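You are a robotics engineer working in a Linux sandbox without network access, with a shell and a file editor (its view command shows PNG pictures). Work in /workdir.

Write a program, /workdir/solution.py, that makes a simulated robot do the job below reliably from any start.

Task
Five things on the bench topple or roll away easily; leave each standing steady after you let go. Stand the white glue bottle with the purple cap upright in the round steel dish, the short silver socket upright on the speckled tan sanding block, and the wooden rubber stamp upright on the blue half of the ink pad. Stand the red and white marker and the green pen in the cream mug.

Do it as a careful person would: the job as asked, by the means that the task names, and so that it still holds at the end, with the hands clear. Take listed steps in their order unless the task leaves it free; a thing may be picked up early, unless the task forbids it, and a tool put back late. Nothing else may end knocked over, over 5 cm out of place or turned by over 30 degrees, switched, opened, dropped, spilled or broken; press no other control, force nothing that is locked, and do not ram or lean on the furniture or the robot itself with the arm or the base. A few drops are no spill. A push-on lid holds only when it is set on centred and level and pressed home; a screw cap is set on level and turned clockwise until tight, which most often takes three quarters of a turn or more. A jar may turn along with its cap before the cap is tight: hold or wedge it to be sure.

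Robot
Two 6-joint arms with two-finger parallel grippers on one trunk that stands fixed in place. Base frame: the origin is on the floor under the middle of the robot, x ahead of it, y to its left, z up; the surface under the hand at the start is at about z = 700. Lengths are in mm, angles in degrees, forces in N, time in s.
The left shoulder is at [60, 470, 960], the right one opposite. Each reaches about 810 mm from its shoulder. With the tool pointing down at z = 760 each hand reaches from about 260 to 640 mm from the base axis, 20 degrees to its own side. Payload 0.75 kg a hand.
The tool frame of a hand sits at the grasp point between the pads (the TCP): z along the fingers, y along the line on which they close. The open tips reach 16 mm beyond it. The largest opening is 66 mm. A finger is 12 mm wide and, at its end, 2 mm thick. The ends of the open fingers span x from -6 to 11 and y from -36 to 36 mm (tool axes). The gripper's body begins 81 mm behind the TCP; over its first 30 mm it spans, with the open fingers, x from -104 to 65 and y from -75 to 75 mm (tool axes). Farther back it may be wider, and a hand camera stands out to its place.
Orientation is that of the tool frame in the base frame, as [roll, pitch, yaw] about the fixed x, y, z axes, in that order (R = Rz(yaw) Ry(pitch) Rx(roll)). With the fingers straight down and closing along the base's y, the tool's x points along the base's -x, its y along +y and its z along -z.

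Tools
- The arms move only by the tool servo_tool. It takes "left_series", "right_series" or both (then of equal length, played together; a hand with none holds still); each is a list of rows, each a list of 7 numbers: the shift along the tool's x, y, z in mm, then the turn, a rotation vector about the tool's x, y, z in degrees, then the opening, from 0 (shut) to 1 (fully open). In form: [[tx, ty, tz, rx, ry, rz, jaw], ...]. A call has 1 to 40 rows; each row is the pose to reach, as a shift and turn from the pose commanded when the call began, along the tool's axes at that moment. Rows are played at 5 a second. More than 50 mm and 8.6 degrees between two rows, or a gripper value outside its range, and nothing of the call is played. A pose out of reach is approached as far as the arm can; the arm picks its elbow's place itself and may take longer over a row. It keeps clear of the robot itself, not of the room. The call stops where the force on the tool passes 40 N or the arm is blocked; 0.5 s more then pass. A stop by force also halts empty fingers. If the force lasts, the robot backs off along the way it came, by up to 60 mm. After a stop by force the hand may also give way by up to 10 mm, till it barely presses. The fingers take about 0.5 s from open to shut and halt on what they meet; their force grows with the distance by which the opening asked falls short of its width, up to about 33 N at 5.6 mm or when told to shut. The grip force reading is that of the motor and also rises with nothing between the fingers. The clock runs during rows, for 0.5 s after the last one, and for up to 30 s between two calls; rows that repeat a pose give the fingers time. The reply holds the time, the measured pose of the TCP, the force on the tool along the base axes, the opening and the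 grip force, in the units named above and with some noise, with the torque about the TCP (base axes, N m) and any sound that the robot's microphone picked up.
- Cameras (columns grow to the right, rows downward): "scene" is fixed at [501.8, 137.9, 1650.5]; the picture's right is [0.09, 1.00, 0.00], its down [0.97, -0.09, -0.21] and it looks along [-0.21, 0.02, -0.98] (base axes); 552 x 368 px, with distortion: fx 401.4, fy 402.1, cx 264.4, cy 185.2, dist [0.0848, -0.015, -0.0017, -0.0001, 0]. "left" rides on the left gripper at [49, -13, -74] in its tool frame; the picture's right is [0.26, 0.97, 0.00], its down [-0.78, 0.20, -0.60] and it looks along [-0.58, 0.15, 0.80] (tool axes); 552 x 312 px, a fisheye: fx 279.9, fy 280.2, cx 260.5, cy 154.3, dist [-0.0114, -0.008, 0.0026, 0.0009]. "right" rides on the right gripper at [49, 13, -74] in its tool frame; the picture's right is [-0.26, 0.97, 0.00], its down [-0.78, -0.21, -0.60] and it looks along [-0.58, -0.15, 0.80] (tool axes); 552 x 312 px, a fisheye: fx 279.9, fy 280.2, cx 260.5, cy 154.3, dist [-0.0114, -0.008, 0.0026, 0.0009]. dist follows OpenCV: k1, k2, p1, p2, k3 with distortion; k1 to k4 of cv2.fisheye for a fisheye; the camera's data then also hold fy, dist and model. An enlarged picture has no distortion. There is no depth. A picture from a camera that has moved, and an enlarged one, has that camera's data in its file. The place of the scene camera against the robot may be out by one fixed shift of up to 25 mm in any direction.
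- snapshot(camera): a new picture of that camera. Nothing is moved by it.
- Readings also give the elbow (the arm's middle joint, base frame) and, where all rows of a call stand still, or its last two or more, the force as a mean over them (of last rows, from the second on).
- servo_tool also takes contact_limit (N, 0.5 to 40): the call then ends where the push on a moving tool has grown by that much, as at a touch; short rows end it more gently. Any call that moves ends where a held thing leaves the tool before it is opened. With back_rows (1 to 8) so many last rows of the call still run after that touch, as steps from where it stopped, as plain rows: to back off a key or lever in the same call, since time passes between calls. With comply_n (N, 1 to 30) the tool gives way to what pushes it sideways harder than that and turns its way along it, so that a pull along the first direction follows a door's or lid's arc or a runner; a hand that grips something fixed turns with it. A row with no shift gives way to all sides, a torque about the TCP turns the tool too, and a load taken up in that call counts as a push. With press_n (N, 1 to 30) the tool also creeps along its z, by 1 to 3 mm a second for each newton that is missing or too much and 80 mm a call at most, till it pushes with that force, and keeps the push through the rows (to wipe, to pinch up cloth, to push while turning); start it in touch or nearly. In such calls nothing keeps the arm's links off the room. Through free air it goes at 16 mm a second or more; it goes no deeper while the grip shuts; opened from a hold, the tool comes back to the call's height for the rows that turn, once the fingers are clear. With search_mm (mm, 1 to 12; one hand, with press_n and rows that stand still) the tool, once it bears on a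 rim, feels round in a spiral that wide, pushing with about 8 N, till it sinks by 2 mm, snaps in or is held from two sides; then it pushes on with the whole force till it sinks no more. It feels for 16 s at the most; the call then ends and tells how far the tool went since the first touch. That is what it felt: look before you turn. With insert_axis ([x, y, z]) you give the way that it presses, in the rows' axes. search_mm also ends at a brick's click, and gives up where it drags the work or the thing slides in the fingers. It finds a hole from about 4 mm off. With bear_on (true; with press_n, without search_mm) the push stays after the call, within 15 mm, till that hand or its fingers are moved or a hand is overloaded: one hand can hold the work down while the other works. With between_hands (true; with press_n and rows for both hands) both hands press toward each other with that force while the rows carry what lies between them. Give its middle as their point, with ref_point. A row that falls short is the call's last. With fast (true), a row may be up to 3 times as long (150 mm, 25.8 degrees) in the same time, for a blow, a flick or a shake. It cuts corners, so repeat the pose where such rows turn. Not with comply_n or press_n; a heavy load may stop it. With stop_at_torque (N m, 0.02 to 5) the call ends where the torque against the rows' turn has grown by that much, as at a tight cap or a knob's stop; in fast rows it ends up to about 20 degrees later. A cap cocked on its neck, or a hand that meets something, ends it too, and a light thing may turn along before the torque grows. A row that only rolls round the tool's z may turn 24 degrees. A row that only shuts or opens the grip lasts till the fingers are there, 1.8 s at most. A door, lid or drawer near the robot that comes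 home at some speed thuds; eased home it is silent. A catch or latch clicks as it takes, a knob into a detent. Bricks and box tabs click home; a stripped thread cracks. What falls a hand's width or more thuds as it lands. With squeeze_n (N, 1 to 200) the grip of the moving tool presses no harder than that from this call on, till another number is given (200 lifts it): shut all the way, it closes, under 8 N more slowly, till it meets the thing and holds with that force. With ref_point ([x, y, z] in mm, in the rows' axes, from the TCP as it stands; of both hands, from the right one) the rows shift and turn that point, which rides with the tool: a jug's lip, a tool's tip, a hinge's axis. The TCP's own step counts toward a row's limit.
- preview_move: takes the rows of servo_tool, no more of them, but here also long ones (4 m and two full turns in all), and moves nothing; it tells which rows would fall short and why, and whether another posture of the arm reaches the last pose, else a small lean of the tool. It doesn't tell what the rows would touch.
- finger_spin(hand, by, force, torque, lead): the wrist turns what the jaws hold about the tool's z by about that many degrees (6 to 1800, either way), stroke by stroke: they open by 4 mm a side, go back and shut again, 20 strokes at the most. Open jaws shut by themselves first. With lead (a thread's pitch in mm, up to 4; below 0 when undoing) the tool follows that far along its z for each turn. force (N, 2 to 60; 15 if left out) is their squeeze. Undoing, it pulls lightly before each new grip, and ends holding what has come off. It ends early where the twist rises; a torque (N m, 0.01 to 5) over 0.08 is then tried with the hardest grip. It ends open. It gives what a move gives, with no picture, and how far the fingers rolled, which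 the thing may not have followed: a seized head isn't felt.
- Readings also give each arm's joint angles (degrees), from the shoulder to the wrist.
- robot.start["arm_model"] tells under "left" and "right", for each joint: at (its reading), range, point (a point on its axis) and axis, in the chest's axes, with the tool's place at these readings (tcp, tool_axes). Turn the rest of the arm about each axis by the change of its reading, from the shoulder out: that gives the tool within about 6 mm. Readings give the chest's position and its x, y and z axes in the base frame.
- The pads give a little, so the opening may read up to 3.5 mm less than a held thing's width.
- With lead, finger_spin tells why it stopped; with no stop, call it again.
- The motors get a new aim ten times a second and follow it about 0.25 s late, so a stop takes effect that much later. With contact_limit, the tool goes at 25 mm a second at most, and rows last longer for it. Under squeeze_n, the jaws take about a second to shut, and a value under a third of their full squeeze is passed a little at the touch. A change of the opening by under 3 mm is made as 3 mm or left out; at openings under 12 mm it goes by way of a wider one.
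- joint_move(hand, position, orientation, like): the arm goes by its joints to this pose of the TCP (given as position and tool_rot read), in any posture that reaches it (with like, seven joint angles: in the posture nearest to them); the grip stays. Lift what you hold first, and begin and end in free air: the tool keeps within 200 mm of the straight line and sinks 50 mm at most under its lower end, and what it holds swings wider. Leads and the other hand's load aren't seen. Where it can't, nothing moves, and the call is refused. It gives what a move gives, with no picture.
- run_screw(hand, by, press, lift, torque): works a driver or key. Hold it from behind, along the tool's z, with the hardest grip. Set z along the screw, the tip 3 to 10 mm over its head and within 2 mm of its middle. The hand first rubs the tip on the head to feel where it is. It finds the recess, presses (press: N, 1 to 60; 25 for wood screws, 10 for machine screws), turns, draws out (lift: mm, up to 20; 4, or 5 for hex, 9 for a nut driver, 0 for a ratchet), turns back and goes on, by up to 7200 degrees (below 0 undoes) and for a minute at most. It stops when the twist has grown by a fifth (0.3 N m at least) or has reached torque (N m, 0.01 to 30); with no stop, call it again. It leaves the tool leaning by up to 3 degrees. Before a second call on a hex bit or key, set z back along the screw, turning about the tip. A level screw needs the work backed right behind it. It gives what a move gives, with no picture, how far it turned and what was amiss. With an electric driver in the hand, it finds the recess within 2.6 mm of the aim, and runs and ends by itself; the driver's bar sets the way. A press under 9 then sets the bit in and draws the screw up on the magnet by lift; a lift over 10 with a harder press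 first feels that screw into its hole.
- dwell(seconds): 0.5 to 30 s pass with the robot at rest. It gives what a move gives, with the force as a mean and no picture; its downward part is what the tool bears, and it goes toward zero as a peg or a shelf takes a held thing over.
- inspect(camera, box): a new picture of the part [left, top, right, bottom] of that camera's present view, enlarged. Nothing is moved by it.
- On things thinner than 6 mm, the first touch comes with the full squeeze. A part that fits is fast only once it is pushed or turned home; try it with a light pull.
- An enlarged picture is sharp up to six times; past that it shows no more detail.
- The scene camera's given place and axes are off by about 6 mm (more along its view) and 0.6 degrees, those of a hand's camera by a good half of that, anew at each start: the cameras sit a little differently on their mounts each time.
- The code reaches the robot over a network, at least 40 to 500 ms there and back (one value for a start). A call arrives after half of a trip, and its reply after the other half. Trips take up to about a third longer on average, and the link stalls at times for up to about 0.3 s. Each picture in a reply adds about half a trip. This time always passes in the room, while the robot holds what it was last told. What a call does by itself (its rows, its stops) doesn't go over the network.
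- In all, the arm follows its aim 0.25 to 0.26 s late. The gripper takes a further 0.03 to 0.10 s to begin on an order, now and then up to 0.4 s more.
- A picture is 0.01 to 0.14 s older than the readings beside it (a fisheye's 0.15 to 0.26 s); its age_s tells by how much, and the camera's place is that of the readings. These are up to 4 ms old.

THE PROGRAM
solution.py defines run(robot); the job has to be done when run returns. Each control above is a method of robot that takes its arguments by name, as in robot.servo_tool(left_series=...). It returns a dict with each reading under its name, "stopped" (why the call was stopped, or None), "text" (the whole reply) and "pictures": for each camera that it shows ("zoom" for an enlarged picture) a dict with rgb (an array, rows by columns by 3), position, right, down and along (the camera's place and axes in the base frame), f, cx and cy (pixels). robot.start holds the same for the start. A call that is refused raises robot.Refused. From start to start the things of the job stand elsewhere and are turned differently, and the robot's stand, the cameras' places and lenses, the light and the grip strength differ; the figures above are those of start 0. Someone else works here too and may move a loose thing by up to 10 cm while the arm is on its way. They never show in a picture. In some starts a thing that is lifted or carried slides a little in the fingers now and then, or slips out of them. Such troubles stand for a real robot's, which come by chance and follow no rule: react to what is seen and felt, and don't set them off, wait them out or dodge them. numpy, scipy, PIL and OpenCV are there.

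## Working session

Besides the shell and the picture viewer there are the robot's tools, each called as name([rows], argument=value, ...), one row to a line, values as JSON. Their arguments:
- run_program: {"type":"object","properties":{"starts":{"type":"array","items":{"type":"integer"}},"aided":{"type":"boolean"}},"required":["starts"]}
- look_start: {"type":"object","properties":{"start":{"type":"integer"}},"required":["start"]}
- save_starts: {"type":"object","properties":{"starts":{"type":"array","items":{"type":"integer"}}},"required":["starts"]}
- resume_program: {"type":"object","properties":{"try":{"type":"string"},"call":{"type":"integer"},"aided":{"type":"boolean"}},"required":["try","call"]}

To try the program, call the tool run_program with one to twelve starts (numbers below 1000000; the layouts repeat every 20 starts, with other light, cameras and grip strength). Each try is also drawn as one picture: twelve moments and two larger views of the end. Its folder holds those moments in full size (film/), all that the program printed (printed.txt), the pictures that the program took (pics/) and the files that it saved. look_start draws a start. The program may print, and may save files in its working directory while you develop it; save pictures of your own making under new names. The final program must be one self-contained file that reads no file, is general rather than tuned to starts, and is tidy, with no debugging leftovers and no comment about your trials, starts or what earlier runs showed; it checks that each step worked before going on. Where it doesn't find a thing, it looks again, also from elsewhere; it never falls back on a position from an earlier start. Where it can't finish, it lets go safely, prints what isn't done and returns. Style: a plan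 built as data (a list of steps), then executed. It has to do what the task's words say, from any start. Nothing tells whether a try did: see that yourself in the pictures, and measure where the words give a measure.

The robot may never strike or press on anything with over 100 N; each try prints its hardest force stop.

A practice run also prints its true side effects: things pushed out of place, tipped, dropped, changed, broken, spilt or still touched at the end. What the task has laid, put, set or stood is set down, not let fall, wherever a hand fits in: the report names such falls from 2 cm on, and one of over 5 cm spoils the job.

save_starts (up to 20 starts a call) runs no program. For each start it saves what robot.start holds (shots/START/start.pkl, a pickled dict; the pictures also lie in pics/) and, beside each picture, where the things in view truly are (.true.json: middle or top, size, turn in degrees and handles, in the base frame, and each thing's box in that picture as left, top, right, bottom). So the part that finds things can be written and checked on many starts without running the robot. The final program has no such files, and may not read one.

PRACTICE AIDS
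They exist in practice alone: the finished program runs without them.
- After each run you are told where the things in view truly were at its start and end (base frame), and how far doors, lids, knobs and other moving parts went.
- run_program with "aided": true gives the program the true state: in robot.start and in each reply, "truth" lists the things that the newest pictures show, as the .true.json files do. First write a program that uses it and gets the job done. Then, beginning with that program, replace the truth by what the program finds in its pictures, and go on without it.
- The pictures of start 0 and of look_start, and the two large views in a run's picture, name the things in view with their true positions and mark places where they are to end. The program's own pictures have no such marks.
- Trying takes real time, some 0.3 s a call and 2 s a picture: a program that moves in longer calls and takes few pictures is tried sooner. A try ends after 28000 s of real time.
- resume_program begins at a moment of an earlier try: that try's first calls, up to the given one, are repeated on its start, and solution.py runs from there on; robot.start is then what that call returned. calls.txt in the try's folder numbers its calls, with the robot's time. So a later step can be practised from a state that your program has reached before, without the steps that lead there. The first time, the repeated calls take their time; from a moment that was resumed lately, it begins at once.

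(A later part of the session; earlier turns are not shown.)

```bash
cd /workdir; cat runs/006_start0/printed.txt | cut -c1-330; sed -n 1,150p runs/006_start0/trace.txt | cut -c1-220
```

```text
setting it aside: stopped in row 3 (left hand): the force on the tool passed its limit at 40 N (the readings are from after the stop); the commanded pose is now the measured one
bottle to dish: stopped in row 3 (left hand): the force on the tool passed its limit at 40 N (the readings are from after the stop); the commanded pose is now the measured one
setting it aside: stopped in row 7 (left hand): the force on the tool passed its limit at 40 N (the readings are from after the stop); the commanded pose is now the measured one
setting it aside: stopped in row 9 (left hand): the force on the tool passed its limit at 40 N (the readings are from after the stop); the commanded pose is now the measured one
setting it aside: stopped in row 9 (left hand): the force on the tool passed its limit at 40 N (the readings are from after the stop); the commanded pose is now the measured one
bottle to dish: stopped in row 4 (left hand): the force on the tool passed its limit at 40 N (the readings are from after the stop); the commanded pose is now the measured one
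socket to block: stopped in row 4 (right hand): the force on the tool passed its limit at 58 N (the readings are from after the stop); the commanded pose is now the measured one
socket to block: stopped in row 8 (right hand): the force on the tool passed its limit at 40 N (the readings are from after the stop); the commanded pose is now the measured one
socket to block: stopped in row 5 (right hand): the force on the tool passed its limit at 40 N (the readings are from after the stop); the commanded pose is now the measured one
socket to block: stopped in row 9 (right hand): the force on the tool passed its limit at 40 N (the readings are from after the stop); the commanded pose is now the measured one
socket to block: stopped in row 5 (right hand): the force on the tool passed its limit at 40 N (the readings are from after the stop); the commanded pose is now the measured one
socket to block: stopped in row 9 (right hand): the force on the tool passed its limit at 40 N (the readings are from after the stop); the commanded pose is now the measured one
stamp to pad: no arm has a clear way to do it
stamp to pad: no arm has a clear way to do it
stamp to pad: no arm has a clear way to do it
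stamp to pad: no arm has a clear way to do it
stamp to pad: no arm has a clear way to do it
stamp to pad: no arm has a clear way to do it
marker to mug: stopped in row 7 (left hand): the held thing left the tool; the commanded pose is now the measured one
marker to mug: stopped in row 8 (left hand): the held thing left the tool; the commanded pose is now the measured one
marker to mug: stopped in row 7 (left hand): the held thing left the tool; the commanded pose is now the measured one
marker to mug: stopped in row 8 (left hand): the held thing left the tool; the commanded pose is now the measured one
marker to mug: stopped in row 8 (left hand): the held thing left the tool; the commanded pose is now the measured one
marker to mug: stopped in row 8 (left hand): the held thing left the tool; the commanded pose is now the measured one
not done: the socket isn't standing on or in the block
not done: the stamp isn't standing on or in the pad
calls 700 time 1224.6 real 1804
[9] survey pad[405 386 707] block[613 154 715] mug[482 174 748] dish[563 14 721] bottle[380 -35 788] stamp[617 283 738] marker[323 92 709] pen[300 254 705] socket[399 188 714]
[9] plan_move bottle->dish left cost 0.6 tilt 34>34 q [-61 37 83 18 28 -29] [-41 53 50 -7 44 12]
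[11] follow l p40 at [329 169 990] miss [-1.1 -0.7 -0.4] dq [-0.06 0.07 0.00 -0.25 0.08 -0.08] h [1 1 -1 -1 1 -1] gap 66.1 F [-11 11 -3]
[12] believe True [13.8 6.1 0.5 -1.9 1.8 -0.3] sd [0.7 0.6 0.4] lens [0.2 3.2 -3.6]
[13] set_fingers 53 -> 52.8
[14] follow l p40 at [344 3 922] miss [0.9 1.0 -0.5] dq [0.16 0.08 -0.16 -0.32 0.35 0.51] h [-1 1 1 1 -1 -1] gap 52.8 F [1 -5 6]
[15] believe True [3.1 0.5 -0.4 0.4 -0.4 0.1] sd [0.8 0.9 0.7] lens [0.0 3.2 -3.1]
[15] verdict bottle hand True score 0.76 shown 1.00 d [3.7 -0.6 0.0]
[16] follow l p12 at [363 -15 891] miss [0.3 -0.5 0.9] dq [-0.14 -0.08 0.16 1.06 -0.34 -1.09] h [1 1 -1 1 -1 -1] gap 52.8 F [-8 14 3]
[17] believe True [-0.1 -0.2 -0.4 0.0 -0.1 0.0] sd [0.7 0.8 0.7] lens [-0.0 3.2 -3.0]
[17] verdict bottle hand True score 0.74 shown 1.00 d [0.3 0.0 0.0]
[18] follow l p12 at [376 -25 867] miss [1.6 0.2 0.6] dq [0.24 -0.08 0.13 -0.31 -0.45 0.40] h [1 1 -1 -1 -1 1] gap 52.8 F [-10 17 2]
[19] believe True [-0.2 -0.1 0.4 0.0 0.0 0.0] sd [0.7 0.7 0.7] lens [-0.0 3.2 -3.0]
[19] verdict bottle hand True score 0.72 shown 1.00 d [0.0 -0.3 0.0]
[20] follow l p12 at [383 -36 850] miss [0.3 -1.7 1.6] dq [-0.01 0.02 -0.27 -0.21 -0.09 0.14] h [1 1 -1 1 -1 -1] gap 52.8 F [-10 18 3]
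[21] follow l p12 at [383 -34 847] miss [-0.1 0.3 -1.7] dq [0.03 0.18 -0.06 -0.23 0.07 0.30] h [1 1 1 1 -1 -1] gap 52.8 F [1 -4 6]
[22] follow l p12 at [383 -34 846] miss [0.4 1.1 -2.0] dq [0.12 0.17 -0.01 -0.32 0.11 0.53] h [1 -1 1 1 -1 -1] gap 52.8 F [9 -20 -6]
[23] follow l p12 at [382 -34 849] miss [-0.7 0.2 0.3] dq [-0.21 -0.10 0.19 1.05 0.04 -1.11] h [-1 -1 1 1 -1 -1] gap 52.8 F [11 -20 -6]
[24] believe True [0.0 0.1 0.3 0.1 0.0 0.0] sd [1.0 0.7 0.6] lens [-0.0 3.2 -3.0]
[24] verdict bottle hand True score 0.69 shown 1.00 d [0.6 -0.3 0.0]
[25] set_fingers 27 -> 29.3
[26] set_fingers 0.0 -> 28.9
[27] follow l p12 touch at [380 -34 862] miss [-0.8 -0.1 -1.6] dq [-0.14 0.13 0.10 0.51 -0.08 -0.73] h [-1 -1 -1 -1 1 1] gap 28.9 F [0 1 -13]
[28] follow l p28 at [380 -34 890] miss [-0.1 0.2 -1.7] dq [-0.05 0.16 0.01 0.26 0.04 -0.20] h [-1 -1 -1 -1 1 1] gap 28.9 F [1 2 -12]
[30] follow l p28 at [560 16 974] miss [-0.4 -1.0 0.8] dq [-0.18 0.23 -0.62 0.37 0.43 -0.27] h [1 1 -1 -1 1 1] gap 28.9 F [-28 25 -10]
[31] STOPPED stopped in row 3 (left hand): the force on the tool passed its limit at 40 N (the readings are from after the stop); the commanded pose is now the measured one
[31] follow EXC Setback('stopped in row 3 (left hand): the force on the tool passed its limit at 40 N (the readings are from after the stop); the commanded pose is no
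[32] STOPPED stopped in row 3 (left hand): the force on the tool passed its limit at 40 N (the readings are from after the stop); the commanded pose is now the measured one
[32] follow EXC Setback('stopped in row 3 (left hand): the force on the tool passed its limit at 40 N (the readings are from after the stop); the commanded pose is no
[34] follow l p28 at [421 66 887] miss [1.7 2.3 -23.7] dq [0.27 2.68 -0.11 -0.13 -0.49 -0.29] h [-1 -1 1 -1 -1 1] gap 28.9 F [16 -15 -6]
[35] follow l p28 at [418 66 860] miss [-1.5 2.0 -21.0] dq [-0.03 2.37 -0.22 0.36 -0.07 -0.21] h [-1 1 1 -1 -1 1] gap 28.9 F [4 -2 5]
[36] believe True [-1.4 -0.3 0.4 -0.1 -0.2 0.1] sd [1.1 0.5 1.0] lens [-0.0 3.2 -3.0]
[37] follow l p12 at [418 67 859] miss [-1.2 2.8 -10.3] dq [0.21 0.98 0.26 -0.38 0.04 0.28] h [1 -1 1 -1 -1 1] gap 28.9 F [12 -12 -4]
[38] follow l p12 at [419 64 861] miss [-0.8 0.6 -8.5] dq [0.04 1.00 -0.09 -0.23 0.03 0.50] h [-1 -1 -1 1 -1 1] gap 28.9 F [-3 3 -8]
[39] follow l p12 at [418 65 861] miss [-1.1 0.9 -8.4] dq [0.03 0.95 -0.07 -0.08 0.13 -0.07] h [-1 -1 1 1 -1 -1] gap 28.9 F [8 -9 -8]
[40] follow l p12 at [417 65 860] miss [-2.4 1.4 -9.5] dq [-0.14 0.91 0.06 0.58 0.12 -0.65] h [-1 -1 1 1 -1 -1] gap 28.9 F [7 -7 -8]
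[41] believe True [-0.0 0.2 -0.2 -0.1 0.0 -0.0] sd [1.0 0.4 1.0] lens [-0.0 3.2 -3.0]
[42] follow l p12 at [419 64 861] miss [-0.8 0.3 -1.7] dq [-0.05 0.19 -0.12 0.42 0.29 -0.73] h [1 -1 1 -1 -1 1] gap 28.9 F [1 -3 -3]
[43] believe True [0.3 0.0 0.2 0.0 0.0 0.0] sd [1.1 0.5 1.2] lens [-0.0 3.2 -3.0]
[44] follow l p5 touch at [421 61 850] miss [2.1 -3.2 3.4] dq [0.13 0.16 -0.72 -1.01 0.40 -0.41] h [1 1 1 -1 -1 1] gap 28.9 F [-2 1 17]
[45] touch_down 0.9 after [2.3 -4.0 0.7]
[46] set_fingers 51 -> 50.9
[47] follow l p12 touch at [413 110 910] miss [0.6 -0.0 -13.3] dq [-0.06 1.46 0.37 -0.50 -1.10 0.76] h [1 -1 1 1 1 -1] gap 50.9 F [12 -10 -5]
[48] set_fingers 66.0 -> 66.1
[50] follow l p40 at [56 282 1074] miss [3.7 -3.5 -5.3] dq [3.76 0.40 0.86 -2.52 -1.26 3.93] h [-1 -1 1 1 1 -1] gap 66.1 F [1 -12 6]
[58] spot bottle 0.86 1.00 [416 63 788] z1.00
[58] survey pad[405 386 707] block[613 154 715] mug[483 174 748] dish[563 14 721] stamp[617 283 738] marker[323 93 709] pen[300 254 705] socket[399 188 714] bottle[416 62 788]
[58] plan_move bottle->dish left cost 0.6 tilt 34>33 q [-45 29 98 -35 28 59] [-45 52 52 9 44 -11]
[59] set_fingers 53 -> 52.8
[61] follow l p40 at [398 109 934] miss [-4.8 -3.6 10.3] dq [-0.61 -1.24 -0.08 0.11 0.57 0.15] h [1 1 -1 -1 -1 1] gap 52.8 F [-12 9 1]
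[62] believe True [0.2 -0.3 0.1 0.1 0.0 -0.0] sd [1.1 0.5 0.9] lens [-0.0 3.2 -3.0]
[62] verdict bottle hand True score 0.81 shown 1.00 d [2.3 -1.1 0.0]
[63] follow l p12 at [406 86 894] miss [-5.7 -4.1 4.4] dq [-0.75 -0.74 0.47 -0.44 -0.31 0.75] h [-1 1 -1 -1 -1 1] gap 52.8 F [-11 11 1]
[64] follow l p12 at [413 93 891] miss [1.7 3.1 0.6] dq [0.39 -0.17 0.06 0.33 0.30 -0.06] h [1 1 -1 1 1 -1] gap 52.8 F [-12 8 0]
[65] believe True [0.4 -0.3 -0.2 -0.0 0.0 -0.0] sd [0.8 0.4 0.7] lens [-0.0 3.2 -3.0]
[65] verdict bottle hand True score 0.79 shown 1.00 d [0.2 -0.5 0.0]
[66] follow l p12 at [415 73 866] miss [-0.3 -1.2 -1.1] dq [-0.16 0.18 -0.05 -0.02 -0.26 -0.38] h [-1 1 -1 -1 -1 1] gap 52.8 F [-10 10 4]
[67] believe True [0.3 0.1 -0.1 -0.0 0.1 -0.0] sd [0.6 0.3 0.6] lens [-0.0 3.2 -3.0]
[67] verdict bottle hand True score 0.74 shown 1.00 d [0.1 -0.3 0.0]
[68] follow l p12 at [418 62 850] miss [-0.4 -0.1 1.1] dq [-0.05 -0.13 -0.06 0.37 0.21 -0.59] h [-1 1 -1 -1 -1 1] gap 52.8 F [-11 11 4]
[69] believe True [-0.3 0.3 0.3 0.0 -0.0 0.0] sd [0.8 0.4 0.9] lens [-0.0 3.2 -3.0]
[69] verdict bottle hand True score 0.70 shown 1.00 d [0.3 -0.3 0.0]
[70] set_fingers 27 -> 28.9
[71] set_fingers 0.0 -> 28.9
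[72] follow l p12 touch at [419 59 873] miss [0.0 -1.4 8.6] dq [-0.08 -0.89 -0.10 0.15 0.28 0.05] h [-1 -1 -1 1 1 -1] gap 28.9 F [0 -1 -13]
[73] follow l p28 at [419 58 939] miss [0.3 -1.2 5.4] dq [0.04 -0.37 -0.27 -0.40 0.21 0.67] h [-1 -1 -1 1 1 -1] gap 28.9 F [-0 1 -13]
[75] follow l p28 at [565 16 908] miss [2.0 2.6 -5.4] dq [0.31 0.59 -0.28 -0.10 0.27 -0.03] h [1 1 -1 1 1 -1] gap 28.5 F [-26 24 -6]
[76] believe True [-0.2 0.6 -0.8 0.0 0.0 -0.0] sd [2.0 1.0 1.0] lens [-0.0 3.2 -3.0]
[76] verdict dish hand None score 0.25 shown 0.16 d [-0.1 0.2 0.0]
[77] verdict dish scene None score 0.09 shown 0.04 d [11.1 -1.1 0.0]
[77] spot dish 0.46 0.35 [596 -234 721] z1.00
[77] spot dish 0.36 0.59 [628 -293 721] z1.00
[78] follow l p12 at [565 12 903] miss [2.1 -1.0 1.2] dq [0.04 0.49 -1.10 0.12 0.43 -0.38] h [-1 1 1 1 -1 -1] gap 28.5 F [7 -6 5]
[79] STOPPED stopped in row 4 (left hand): the force on the tool passed its limit at 40 N (the readings are from after the stop); the commanded pose is now the measured one
[79] follow EXC Setback('stopped in row 4 (left hand): the force on the tool passed its limit at 40 N (the readings are from after the stop); the commanded pose is no
[80] follow l p28 at [565 11 932] miss [1.2 -0.6 -3.8] dq [0.03 0.93 -1.17 0.03 0.66 -0.32] h [-1 -1 -1 1 1 1] gap 28.5 F [-19 18 -9]
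[81] STOPPED stopped in row 7 (left hand): the force on the tool passed its limit at 40 N (the readings are from after the stop); the commanded pose is now the measured one
[81] follow EXC Setback('stopped in row 7 (left hand): the force on the tool passed its limit at 40 N (the readings are from after the stop); the commanded pose is no
[82] follow l p28 at [551 7 940] miss [2.3 0.8 -3.0] dq [0.28 0.61 -0.64 -0.35 0.24 0.52] h [-1 -1 -1 1 1 -1] gap 28.1 F [-19 19 -10]
[83] STOPPED stopped in row 9 (left hand): the force on the tool passed its limit at 40 N (the readings are from after the stop); the commanded pose is now the measured one
[83] follow EXC Setback('stopped in row 9 (left hand): the force on the tool passed its limit at 40 N (the readings are from after the stop); the commanded pose is no
[84] follow l p28 at [531 -0 935] miss [1.3 -0.1 -5.3] dq [0.16 0.49 0.05 -0.32 -0.45 0.28] h [-1 -1 -1 1 1 -1] gap 28.1 F [-16 15 -9]
[85] STOPPED stopped in row 9 (left hand): the force on the tool passed its limit at 40 N (the readings are from after the stop); the commanded pose is now the measured one
[85] follow EXC Setback('stopped in row 9 (left hand): the force on the tool passed its limit at 40 N (the readings are from after the stop); the commanded pose is no
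[86] follow l p28 at [509 -11 946] miss [2.2 -0.8 3.0] dq [0.13 0.69 -1.85 -0.11 1.07 -0.20] h [-1 -1 -1 -1 1 1] gap 28.1 F [-23 26 -9]
[87] follow l p28 at [424 -58 883] miss [3.6 2.4 -28.9] dq [0.47 3.28 -1.30 -0.45 0.69 -0.55] h [-1 -1 1 1 -1 -1] gap 28.1 F [18 -28 -5]
[88] follow l p28 at [422 -63 863] miss [1.3 -2.3 -18.3] dq [-0.03 2.35 -1.01 0.24 -0.49 0.36] h [-1 1 1 1 -1 -1] gap 28.1 F [6 -9 9]
[89] believe True [0.2 0.1 -1.0 -0.1 -0.0 0.0] sd [1.0 0.9 1.1] lens [-0.0 3.2 -3.0]
[90] follow l p12 at [422 -62 863] miss [1.6 -1.8 -7.0] dq [0.02 1.16 -0.85 0.16 -0.08 0.19] h [-1 -1 1 1 -1 -1] gap 28.1 F [12 -21 1]
[91] follow l p12 at [422 -62 863] miss [1.7 -1.5 -7.0] dq [0.23 1.11 -0.80 -0.85 -0.15 0.25] h [-1 -1 1 -1 -1 -1] gap 28.1 F [8 -10 -1]
[92] follow l p12 at [420 -62 862] miss [-0.3 -1.5 -7.3] dq [-0.07 1.06 -0.72 -0.19 0.18 -0.27] h [-1 -1 1 1 1 -1] gap 28.1 F [5 -6 -2]
[93] follow l p12 at [420 -62 862] miss [0.1 -1.2 -7.3] dq [-0.06 0.98 -0.50 0.07 -0.10 -1.07] h [1 -1 1 1 -1 -1] gap 28.1 F [9 -19 1]
[94] believe True [0.0 0.2 -0.1 -0.0 -0.0 0.0] sd [0.8 0.8 0.9] lens [-0.0 3.2 -3.0]
[95] follow l p12 at [422 -63 863] miss [1.3 -2.1 -1.1] dq [0.09 0.43 -0.46 -0.36 -0.37 0.42] h [1 -1 1 1 -1 1] gap 28.1 F [9 -22 4]
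[96] follow l p12 at [421 -63 863] miss [0.3 -2.5 -1.2] dq [-0.07 0.40 -0.39 -0.03 -0.36 0.60] h [-1 -1 1 1 1 -1] gap 28.1 F [9 -15 2]
[97] follow l p12 at [421 -62 863] miss [0.8 -1.5 -1.2] dq [-0.06 0.35 -0.31 0.38 -0.24 -0.88] h [1 -1 1 1 1 -1] gap 28.1 F [5 -15 2]
[98] follow l p12 at [420 -60 862] miss [0.2 0.4 -1.6] dq [0.11 0.24 -0.30 -0.51 0.38 0.35] h [1 -1 1 -1 1 1] gap 28.1 F [-2 -2 1]
[99] believe True [-0.0 -0.1 -0.2 -0.0 -0.0 -0.0] sd [0.9 0.8 1.0] lens [-0.0 3.2 -3.0]
[100] follow l p5 touch at [423 -67 863] miss [2.7 -6.5 15.4] dq [-0.20 -0.59 -1.33 0.53 0.22 0.78] h [-1 1 1 1 -1 -1] gap 28.1 F [-3 7 23]
[101] touch_down 12.9 after [3.8 -6.6 13.1]
[102] follow l p12 at [423 -57 862] miss [2.6 3.6 -19.5] dq [0.35 1.91 -0.23 0.12 -0.06 0.26] h [0 -1 -1 -1 1 1] gap 28.1 F [-2 1 -12]
[103] follow l p28 at [424 -54 872] miss [1.5 2.5 -20.6] dq [0.26 2.11 -0.46 -0.13 0.16 0.20] h [0 -1 -1 -1 1 1] gap 28.1 F [-3 6 -10]
[104] follow l p28 at [388 -61 862] miss [-2.3 -0.8 -19.7] dq [-0.22 2.42 -1.22 -0.28 0.92 0.53] h [-1 -1 1 1 -1 -1] gap 28.1 F [12 -23 -3]
[105] believe True [0.2 0.3 -0.0 -0.0 0.0 -0.0] sd [0.5 0.7 0.6] lens [-0.0 3.2 -3.0]
[106] follow l p12 at [392 -62 862] miss [1.7 -1.3 -7.5] dq [0.12 1.13 -0.66 -0.14 -0.21 0.03] h [1 -1 1 1 -1 -1] gap 28.1 F [10 -21 1]
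[107] follow l p12 at [390 -62 862] miss [-0.1 -1.9 -7.7] dq [-0.14 1.11 -0.59 0.32 -0.13 -0.48] h [-1 -1 1 1 1 -1] gap 28.1 F [6 -11 -2]
[108] follow l p12 at [390 -62 862] miss [-0.6 -1.3 -7.9] dq [-0.06 1.00 -0.40 -0.19 -0.16 0.32] h [1 -1 1 -1 1 1] gap 28.1 F [9 -20 0]
[109] follow l p12 at [390 -61 862] miss [-0.3 -0.7 -7.8] dq [-0.01 0.92 -0.30 -0.19 -0.17 -0.14] h [1 -1 1 1 1 -1] gap 28.1 F [9 -21 2]
[110] believe True [0.2 0.1 0.3 0.0 0.0 -0.0] sd [0.5 0.7 0.6] lens [-0.0 3.2 -3.0]
[111] follow l p12 at [391 -61 862] miss [0.3 -0.8 -1.7] dq [0.02 0.39 -0.47 -0.25 0.26 0.03] h [1 -1 1 1 -1 -1] gap 28.1 F [2 -8 2]
[112] believe True [0.0 -0.2 0.2 0.0 0.1 -0.0] sd [0.5 0.7 0.6] lens [-0.0 3.2 -3.0]
[113] follow l p5 touch at [396 -68 862] miss [5.4 -7.5 15.0] dq [0.17 -0.45 -1.38 -0.14 -0.53 1.03] h [1 1 1 1 -1 -1] gap 28.1 F [-0 -1 24]
[114] touch_down 12.5 after [7.4 -9.6 13.1]
[115] follow l p12 at [389 -61 862] miss [-1.5 -0.2 -20.1] dq [-0.01 2.21 -0.63 -0.62 0.05 0.48] h [-1 -1 1 -1 1 0] gap 28.1 F [12 -23 -7]
[116] follow l p28 at [388 -62 873] miss [-1.1 -0.9 -19.0] dq [-0.00 2.19 -0.77 -0.62 0.10 0.33] h [-1 -1 -1 -1 1 1] gap 28.1 F [-4 8 -11]
[117] follow l p28 at [329 -30 861] miss [-1.6 0.8 -20.5] dq [0.05 2.33 -0.49 -0.95 0.05 0.68] h [-1 -1 1 1 -1 -1] gap 28.1 F [9 -21 -6]
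[118] believe True [0.3 -0.2 0.1 -0.0 -0.0 0.1] sd [0.6 0.6 0.5] lens [-0.0 3.2 -3.0]
[119] follow l p12 at [328 -33 861] miss [-2.2 -2.1 -8.3] dq [-0.04 1.08 -0.42 -1.28 -0.31 0.74] h [-1 -1 1 1 -1 -1] gap 28.1 F [6 -14 -0]
[120] follow l p12 at [328 -33 861] miss [-2.2 -2.0 -8.3] dq [-0.06 1.05 -0.32 -1.08 -0.41 0.03] h [-1 -1 1 1 1 -1] gap 28.1 F [6 -16 -1]
[121] follow l p12 at [328 -31 861] miss [-2.4 -0.8 -8.3] dq [-0.04 0.97 -0.31 -1.30 -0.02 -0.41] h [1 -1 1 1 1 -1] gap 28.1 F [1 -10 -3]
[122] follow l p12 at [329 -30 861] miss [-0.9 0.5 -8.3] dq [0.08 0.92 -0.21 -0.91 0.06 -0.33] h [1 -1 1 1 1 1] gap 28.1 F [3 -11 -2]
[123] believe True [-0.5 -0.2 -0.3 0.0 -0.1 0.0] sd [0.7 0.6 0.5] lens [-0.0 3.2 -3.0]
[124] follow l p12 at [330 -31 861] miss [-0.1 -0.0 -2.4] dq [0.17 0.29 -0.18 -1.14 0.01 0.33] h [1 -1 1 1 -1 1] gap 28.1 F [3 -8 3]
[125] follow l p12 at [329 -32 861] miss [-1.5 -1.0 -2.3] dq [-0.06 0.33 -0.22 -0.74 0.05 -0.13] h [-1 -1 1 1 -1 -1] gap 28.1 F [2 -4 1]
[126] follow l p12 at [329 -31 861] miss [-0.9 -0.9 -2.3] dq [0.08 0.31 -0.18 -1.18 -0.14 0.36] h [1 -1 1 1 -1 -1] gap 28.1 F [1 -4 2]
[127] follow l p12 at [329 -31 861] miss [-0.8 -0.6 -2.4] dq [0.12 0.27 -0.10 -1.25 -0.21 0.19] h [-1 -1 1 1 -1 -1] gap 28.1 F [1 -0 -1]
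[128] believe True [-0.3 -0.1 0.2 0.0 -0.0 0.1] sd [0.6 0.6 0.5] lens [-0.0 3.2 -3.0]
[129] follow l p5 touch at [330 -38 861] miss [-0.3 -7.4 14.2] dq [-0.07 -0.92 -0.91 -1.64 -0.13 1.13] h [-1 1 1 1 -1 -1] gap 28.1 F [-2 6 26]
[130] touch_down 11.7 after [0.7 -7.9 11.5]
[131] follow l p12 at [327 -31 862] miss [-3.7 -0.5 -20.2] dq [-0.15 2.34 -0.62 -1.36 0.18 0.15] h [-1 -1 -1 -1 1 1] gap 28.1 F [3 -5 -11]
[132] follow l p28 at [324 -29 869] miss [-2.8 1.7 -22.4] dq [0.01 2.48 -0.59 -1.31 0.68 -0.16] h [-1 -1 -1 -1 1 1] gap 28.1 F [-0 0 -14]
[134] follow l p28 at [359 -61 862] miss [-1.1 -0.4 -19.9] dq [-0.37 2.25 -0.67 1.34 -0.09 -3.12] h [1 1 -1 -1 -1 1] gap 28.1 F [-13 19 1]
[135] believe True [0.3 0.5 -0.5 -0.1 0.1 -0.2] sd [0.5 0.6 0.5] lens [-0.0 3.2 -3.0]
[136] follow l p12 at [361 -61 862] miss [0.9 -0.4 -8.1] dq [0.12 1.06 -0.44 -0.38 -0.04 -1.52] h [1 -1 1 -1 -1 1] gap 28.1 F [10 -19 2]
[137] follow l p12 at [359 -61 862] miss [-1.4 -0.6 -8.2] dq [-0.24 0.84 -0.05 0.39 -0.37 -1.17] h [-1 -1 1 1 -1 1] gap 28.1 F [9 -18 1]
[138] follow l p12 at [360 -60 861] miss [-0.3 0.9 -8.4] dq [0.00 0.80 0.06 -0.01 -0.23 -0.36] h [1 -1 1 -1 1 1] gap 28.1 F [4 -9 0]
[139] follow l p12 at [362 -58 862] miss [2.5 2.8 -7.3] dq [0.30 0.78 -0.28 0.39 0.45 0.13] h [1 -1 -1 -1 1 1] gap 28.1 F [-3 6 -4]
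[140] believe True [-0.2 0.1 0.2 -0.0 -0.0 -0.0] sd [0.5 0.5 0.5] lens [-0.0 3.2 -3.0]
[141] follow l p12 at [360 -60 861] miss [-0.3 0.8 -2.3] dq [-0.05 0.28 -0.30 0.65 0.60 -0.33] h [-1 -1 1 -1 -1 1] gap 28.1 F [4 -6 4]
[142] follow l p12 at [359 -62 862] miss [-0.7 -1.0 -1.8] dq [0.00 0.26 -0.06 -0.65 -0.15 0.79] h [1 -1 1 -1 -1 1] gap 28.1 F [-0 -1 1]
[143] follow l p12 at [360 -61 861] miss [0.5 -0.2 -2.2] dq [-0.02 0.30 -0.15 0.25 -0.09 -1.24] h [1 -1 1 1 -1 -1] gap 28.1 F [-1 2 2]
[144] follow l p12 at [360 -61 861] miss [0.5 -0.2 -2.3] dq [-0.00 0.31 -0.12 0.11 -0.14 -0.09] h [1 -1 1 -1 -1 1] gap 28.1 F [-2 2 0]
[145] believe True [-0.1 -0.2 -0.1 0.0 -0.0 -0.0] sd [0.5 0.5 0.4] lens [-0.0 3.2 -3.0]
[146] follow l p5 touch at [362 -68 861] miss [1.9 -7.6 13.7] dq [-0.16 -0.64 -0.78 -0.79 -0.72 0.17] h [1 1 1 -1 -1 1] gap 28.1 F [1 -3 23]
[147] touch_down 11.2 after [1.8 -9.7 11.0]
[148] follow l p12 at [361 -61 861] miss [1.1 -0.0 -20.3] dq [0.04 2.32 -0.55 0.10 -0.43 -0.63] h [1 -1 -1 1 1 -1] gap 28.1 F [-1 1 -11]
[149] follow l p28 at [360 -58 868] miss [-0.7 2.6 -23.6] dq [0.02 2.27 -0.07 0.25 -0.08 -0.06] h [1 -1 -1 1 1 -1] gap 28.1 F [-2 2 -12]
[150] follow l p28 at [330 -57 861] miss [0.1 3.5 -20.8] dq [0.27 2.18 -0.46 -0.25 0.81 0.01] h [-1 -1 1 1 -1 -1] gap 28.1 F [12 -20 -6]
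[151] believe True [0.3 0.1 -0.2 -0.1 -0.0 0.0] sd [0.6 0.7 0.7] lens [-0.0 3.2 -3.0]
[152] follow l p12 at [329 -61 861] miss [-0.9 -0.1 -8.7] dq [0.06 1.09 -0.49 -0.61 0.48 1.27] h [-1 -1 1 -1 -1 1] gap 28.1 F [8 -14 -1]
```

View /workdir/runs/006_start0/film.png

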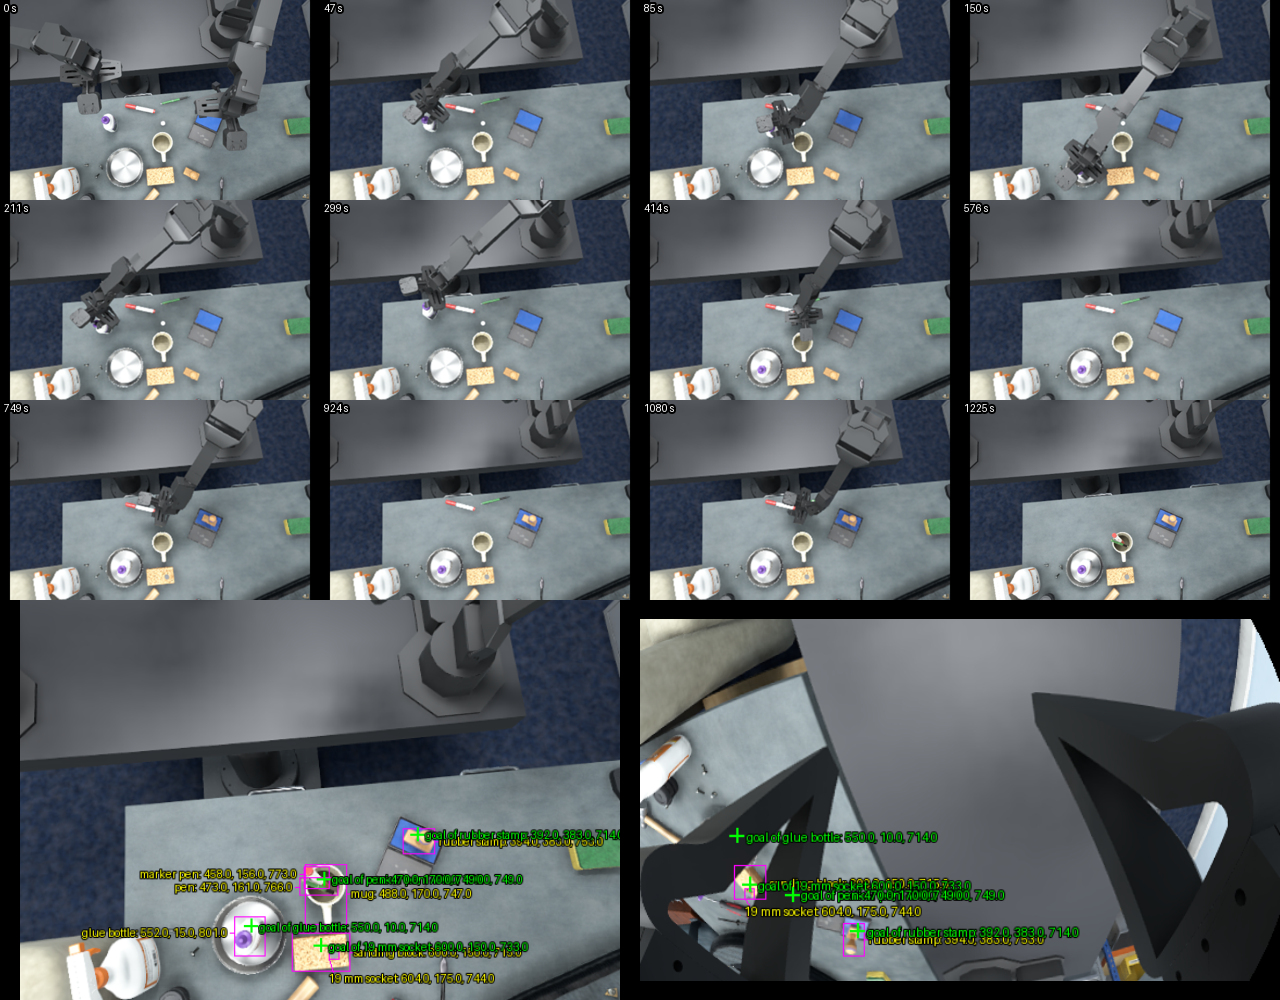

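```bash
cd /workdir; grep -n "survey\|plan_move\|STOPPED\|spot \|touch_down\|EXC" runs/006_start0/trace.txt | sed -n 18,200p | cut -c1-230 | sed 's/the force on the tool passed its limit/F/; s/(the readings.*//' | grep -v "follow EXC" | head -120
```

```text
83:[85] STOPPED stopped in row 9 (left hand): F at 40 N 
100:[101] touch_down 12.9 after [3.8 -6.6 13.1]
113:[114] touch_down 12.5 after [7.4 -9.6 13.1]
129:[130] touch_down 11.7 after [0.7 -7.9 11.5]
145:[147] touch_down 11.2 after [1.8 -9.7 11.0]
161:[163] touch_down 10.5 after [-0.2 -9.8 10.5]
166:[176] spot bottle 0.84 1.00 [326 -30 788] z1.00
167:[176] survey pad[405 386 707] block[613 154 715] mug[482 174 748] dish[563 14 721] stamp[617 283 738] marker[323 93 709] pen[300 254 705] socket[399 188 714] bottle[326 -30 788]
168:[176] plan_move bottle->dish left cost 0.6 tilt 34>34 q [-69 32 92 31 27 -46] [-44 51 54 -0 42 3]
195:[199] spot dish 0.46 0.35 [596 -234 721] z1.00
196:[199] spot dish 0.33 0.23 [563 14 721] z1.00
204:[205] spot dish 0.46 0.35 [596 -234 721] z1.00
205:[205] spot dish 0.37 0.26 [563 14 721] z1.00
210:[208] spot dish 0.46 0.35 [596 -234 721] z1.00
211:[208] spot dish 0.43 0.29 [563 14 721] z1.00
213:[210] touch_down 1.4 after [2.2 -2.9 1.2]
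218:[223] survey pad[405 386 707] block[613 154 715] mug[482 174 748] dish[563 14 721] stamp[617 283 738] marker[323 93 709] pen[300 254 705] socket[398 188 714] bottle[564 18 803]
219:[223] plan_move socket->block left cost 1.5 tilt 14>14 q [-47 37 108 25 27 -67] [-30 60 52 7 55 -18]
251:[250] touch_down 2.0 after [1.2 -3.0 2.1]
256:[263] spot socket 0.64 1.00 [556 -343 714] z1.00
257:[263] survey pad[405 386 707] block[613 154 715] mug[482 174 748] dish[563 14 721] stamp[617 283 738] marker[323 93 709] pen[300 254 705] bottle[564 18 803] socket[556 -343 714]
258:[263] plan_move socket->None right cost 0.1 tilt 14>14 q [14 45 90 0 31 -1] [54 50 78 -3 38 11]
263:[269] STOPPED stopped in row 4 (right hand): F at 58 N 
267:[280] survey pad[405 386 707] block[613 154 715] mug[482 174 748] dish[563 14 721] stamp[617 283 738] marker[323 93 709] pen[300 254 705] bottle[564 18 803] socket[556 -342 714]
268:[280] plan_move socket->None right cost 0.2 tilt 14>14 q [16 43 93 -8 32 21] [55 53 72 1 42 -6]
270:[283] STOPPED stopped in row 8 (right hand): F at 40 N 
274:[294] survey pad[405 386 707] block[613 154 715] mug[482 174 748] dish[563 14 721] stamp[617 283 738] marker[323 93 709] pen[300 254 705] bottle[564 18 803] socket[556 -343 714]
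275:[294] plan_move socket->None right cost 0.2 tilt 14>14 q [15 43 93 -1 31 -1] [57 53 72 -5 42 14]
277:[297] STOPPED stopped in row 5 (right hand): F at 40 N 
281:[308] survey pad[405 386 707] block[613 154 715] mug[482 174 748] dish[563 14 721] stamp[617 283 738] marker[323 93 709] pen[300 254 705] bottle[564 18 803] socket[556 -343 714]
282:[308] plan_move socket->None right cost 0.2 tilt 14>14 q [16 43 93 -8 32 21] [55 53 72 1 42 -6]
284:[311] STOPPED stopped in row 9 (right hand): F at 40 N 
288:[322] survey pad[405 386 707] block[613 154 715] mug[482 174 748] dish[563 14 721] stamp[617 283 738] marker[323 93 709] pen[300 254 705] bottle[564 18 803] socket[556 -343 714]
289:[322] plan_move socket->None right cost 0.2 tilt 14>14 q [15 43 93 -1 31 -1] [57 53 72 -5 42 14]
291:[325] STOPPED stopped in row 5 (right hand): F at 40 N 
295:[336] survey pad[405 386 707] block[613 154 715] mug[482 174 748] dish[563 14 721] stamp[617 283 738] marker[323 93 709] pen[300 254 705] bottle[564 18 803] socket[556 -343 714]
296:[336] plan_move socket->None right cost 0.2 tilt 14>14 q [16 43 93 -8 32 21] [55 53 72 1 42 -6]
298:[339] STOPPED stopped in row 9 (right hand): F at 40 N 
302:[350] survey pad[405 386 707] block[613 154 715] mug[482 174 748] dish[563 14 721] stamp[617 283 738] marker[323 93 709] pen[300 254 705] bottle[564 18 803] socket[557 -342 714]
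303:[350] plan_move stamp->pad left cost 0.4 tilt 14>14 q [-17 53 64 -9 53 49] [-10 19 129 -23 25 72]
334:[376] touch_down -1.1 after [2.7 0.0 -0.9]
339:[390] spot stamp 0.88 0.72 [689 112 738] z1.00
340:[390] survey pad[405 386 707] block[613 154 715] mug[482 174 748] dish[563 14 721] marker[323 93 709] pen[300 254 705] bottle[564 18 803] socket[556 -342 714] stamp[689 112 738]
341:[390] plan_move EXC Setback('no arm has a clear way to do it')
342:[397] survey pad[405 386 707] block[613 154 715] mug[482 174 748] dish[563 14 721] marker[323 93 709] pen[300 254 705] bottle[564 18 803] socket[557 -342 714] stamp[689 112 738]
343:[397] plan_move EXC Setback('no arm has a clear way to do it')
344:[404] survey pad[405 386 707] block[613 154 715] mug[482 174 748] dish[563 14 721] marker[323 93 709] pen[300 254 705] bottle[564 18 803] socket[556 -343 714] stamp[689 112 738]
345:[404] plan_move EXC Setback('no arm has a clear way to do it')
346:[411] survey pad[405 386 707] block[613 154 715] mug[482 174 748] dish[563 14 721] marker[323 93 709] pen[300 254 705] bottle[564 18 803] socket[557 -342 714] stamp[689 111 738]
347:[411] plan_move EXC Setback('no arm has a clear way to do it')
348:[418] survey pad[405 386 707] block[613 154 715] mug[482 174 748] dish[563 14 721] marker[323 93 709] pen[300 254 705] bottle[564 18 803] socket[556 -343 714] stamp[689 112 738]
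349:[418] plan_move EXC Setback('no arm has a clear way to do it')
350:[425] survey pad[405 386 707] block[613 154 715] mug[482 174 748] dish[563 14 721] marker[323 93 709] pen[300 254 705] bottle[564 18 803] socket[556 -343 714] stamp[689 112 738]
351:[425] plan_move EXC Setback('no arm has a clear way to do it')
352:[432] survey pad[405 386 707] block[613 154 715] mug[482 174 748] dish[563 14 721] marker[323 93 709] pen[300 254 705] bottle[564 18 803] socket[557 -342 714] stamp[689 112 738]
353:[432] plan_move marker->mug left cost 1.8 tilt 23>-50 q [-44 39 110 -42 29 102] [-21 48 76 -49 75 -59]
369:[445] touch_down -0.3 after [-2.2 0.2 -0.0]
370:[446] STOPPED stopped in row 7 (left hand): the held thing left the tool; the commanded pose is now the measured one
371:[446] set_fingers EXC Setback('stopped in row 7 (left hand): the held thing left the tool; the commanded pose is now the measured one')
375:[458] survey pad[405 386 707] block[613 154 715] mug[482 174 748] dish[563 14 721] marker[319 93 709] pen[300 254 705] bottle[564 18 803] socket[557 -342 714] stamp[689 112 738]
376:[458] plan_move marker->mug left cost 1.7 tilt 30>-42 q [-41 39 112 -58 32 121] [-23 45 77 -42 71 -64]
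392:[473] touch_down 0.1 after [0.7 0.9 0.1]
393:[474] STOPPED stopped in row 8 (left hand): the held thing left the tool; the commanded pose is now the measured one
394:[474] set_fingers EXC Setback('stopped in row 8 (left hand): the held thing left the tool; the commanded pose is now the measured one')
398:[487] survey pad[405 386 707] block[613 154 715] mug[482 174 748] dish[563 14 721] marker[317 92 709] pen[300 254 705] bottle[564 18 803] socket[557 -342 714] stamp[689 112 738]
399:[487] plan_move marker->mug left cost 1.7 tilt 30>-42 q [-41 39 112 -58 32 121] [-23 45 77 -42 71 -64]
416:[503] touch_down -0.2 after [-0.2 -0.9 -0.2]
417:[504] STOPPED stopped in row 7 (left hand): the held thing left the tool; the commanded pose is now the measured one
418:[504] set_fingers EXC Setback('stopped in row 7 (left hand): the held thing left the tool; the commanded pose is now the measured one')
422:[517] survey pad[405 386 707] block[613 154 715] mug[482 174 748] dish[563 14 721] marker[316 93 709] pen[300 254 705] bottle[564 18 803] socket[556 -343 714] stamp[689 112 738]
423:[517] plan_move marker->mug left cost 1.7 tilt 30>-42 q [-41 39 112 -59 32 121] [-23 45 77 -42 71 -64]
440:[533] touch_down -0.1 after [-1.4 0.6 -0.0]
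441:[534] STOPPED stopped in row 8 (left hand): the held thing left the tool; the commanded pose is now the measured one
442:[534] set_fingers EXC Setback('stopped in row 8 (left hand): the held thing left the tool; the commanded pose is now the measured one')
446:[547] survey pad[405 386 707] block[613 154 715] mug[482 174 748] dish[563 14 721] marker[309 94 709] pen[300 254 705] bottle[564 18 803] socket[556 -343 714] stamp[689 112 738]
447:[547] plan_move marker->mug left cost 1.7 tilt 38>-35 q [-38 41 114 -71 37 136] [-26 48 68 -31 79 -61]
466:[565] touch_down -0.2 after [0.3 -0.4 -0.1]
467:[566] STOPPED stopped in row 8 (left hand): the held thing left the tool; the commanded pose is now the measured one
468:[566] set_fingers EXC Setback('stopped in row 8 (left hand): the held thing left the tool; the commanded pose is now the measured one')
473:[580] survey pad[405 386 707] block[613 154 715] mug[482 174 748] dish[563 14 721] marker[308 94 709] pen[300 254 705] bottle[564 18 803] socket[556 -342 714] stamp[689 112 738]
474:[580] plan_move marker->mug left cost 1.7 tilt 38>-35 q [-38 40 115 -72 36 137] [-26 48 68 -31 79 -61]
490:[595] touch_down -0.1 after [0.4 -0.8 -0.1]
491:[596] STOPPED stopped in row 8 (left hand): the held thing left the tool; the commanded pose is now the measured one
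492:[596] set_fingers EXC Setback('stopped in row 8 (left hand): the held thing left the tool; the commanded pose is now the measured one')
497:[610] survey pad[405 386 707] block[613 154 715] mug[482 174 748] dish[563 14 721] marker[306 95 709] pen[300 254 705] bottle[564 18 803] socket[556 -343 714] stamp[689 112 738]
498:[610] plan_move marker->mug left cost 1.7 tilt 38>-35 q [-38 40 115 -73 36 137] [-26 48 68 -31 79 -61]
514:[625] touch_down -0.0 after [1.0 0.4 -0.1]
524:[636] spot mug 0.11 0.30 [610 -28 748] z1.00
525:[636] spot mug 0.18 0.44 [509 246 748] z1.00
530:[639] spot mug 0.12 0.26 [605 -82 748] z1.00
531:[639] spot mug 0.22 0.43 [509 245 748] z1.00
536:[642] spot mug 0.13 0.33 [608 -28 748] z1.00
537:[642] spot mug 0.27 0.33 [498 238 748] z1.00
543:[656] spot marker 0.30 0.93 [464 155 772] z0.83
544:[656] survey pad[405 386 707] block[613 154 715] mug[482 174 748] dish[563 14 721] pen[300 254 705] bottle[564 18 803] socket[557 -342 714] stamp[689 112 738] marker[469 160 780]
545:[656] plan_move pen->mug left cost 3.3 tilt 25>-50 q [-51 44 97 6 63 -150] [-22 33 105 -80 37 -67]
559:[667] spot pen 0.18 0.00 [472 197 771] z0.83
561:[669] touch_down -0.1 after [-1.6 2.4 -0.1]
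585:[700] spot marker 0.41 0.60 [482 169 772] z-0.83
586:[700] spot pen 0.68 0.69 [485 164 771] z-0.83
587:[700] survey pad[405 386 707] block[613 154 715] mug[482 173 748] dish[563 14 721] bottle[564 18 803] socket[556 -343 714] stamp[689 112 738] marker[467 160 780] pen[485 164 771]
```

```bash
cd /workdir; ls dev runs; cat runs/006_start0/calls.txt | sed -n 28,36p | cut -c1-300
```

```text
dev:
cam.py
kin.py
ld.py
p1.py
p2.py
p3.py
p4.py
reg.py
tail.py

runs:
002_start0
003_start0
003_start5
004_start0
005_start1
005_start10
005_start13
005_start17
005_start4
005_start7
006_start0
28 50.3 s servo_tool
29 55.8 s servo_tool
30 58.8 s servo_tool
31 59.9 s servo_tool
32 61.1 s servo_tool
33 66.6 s servo_tool
34 69.5 s servo_tool
35 71.8 s servo_tool
36 71.8 s inspect
```

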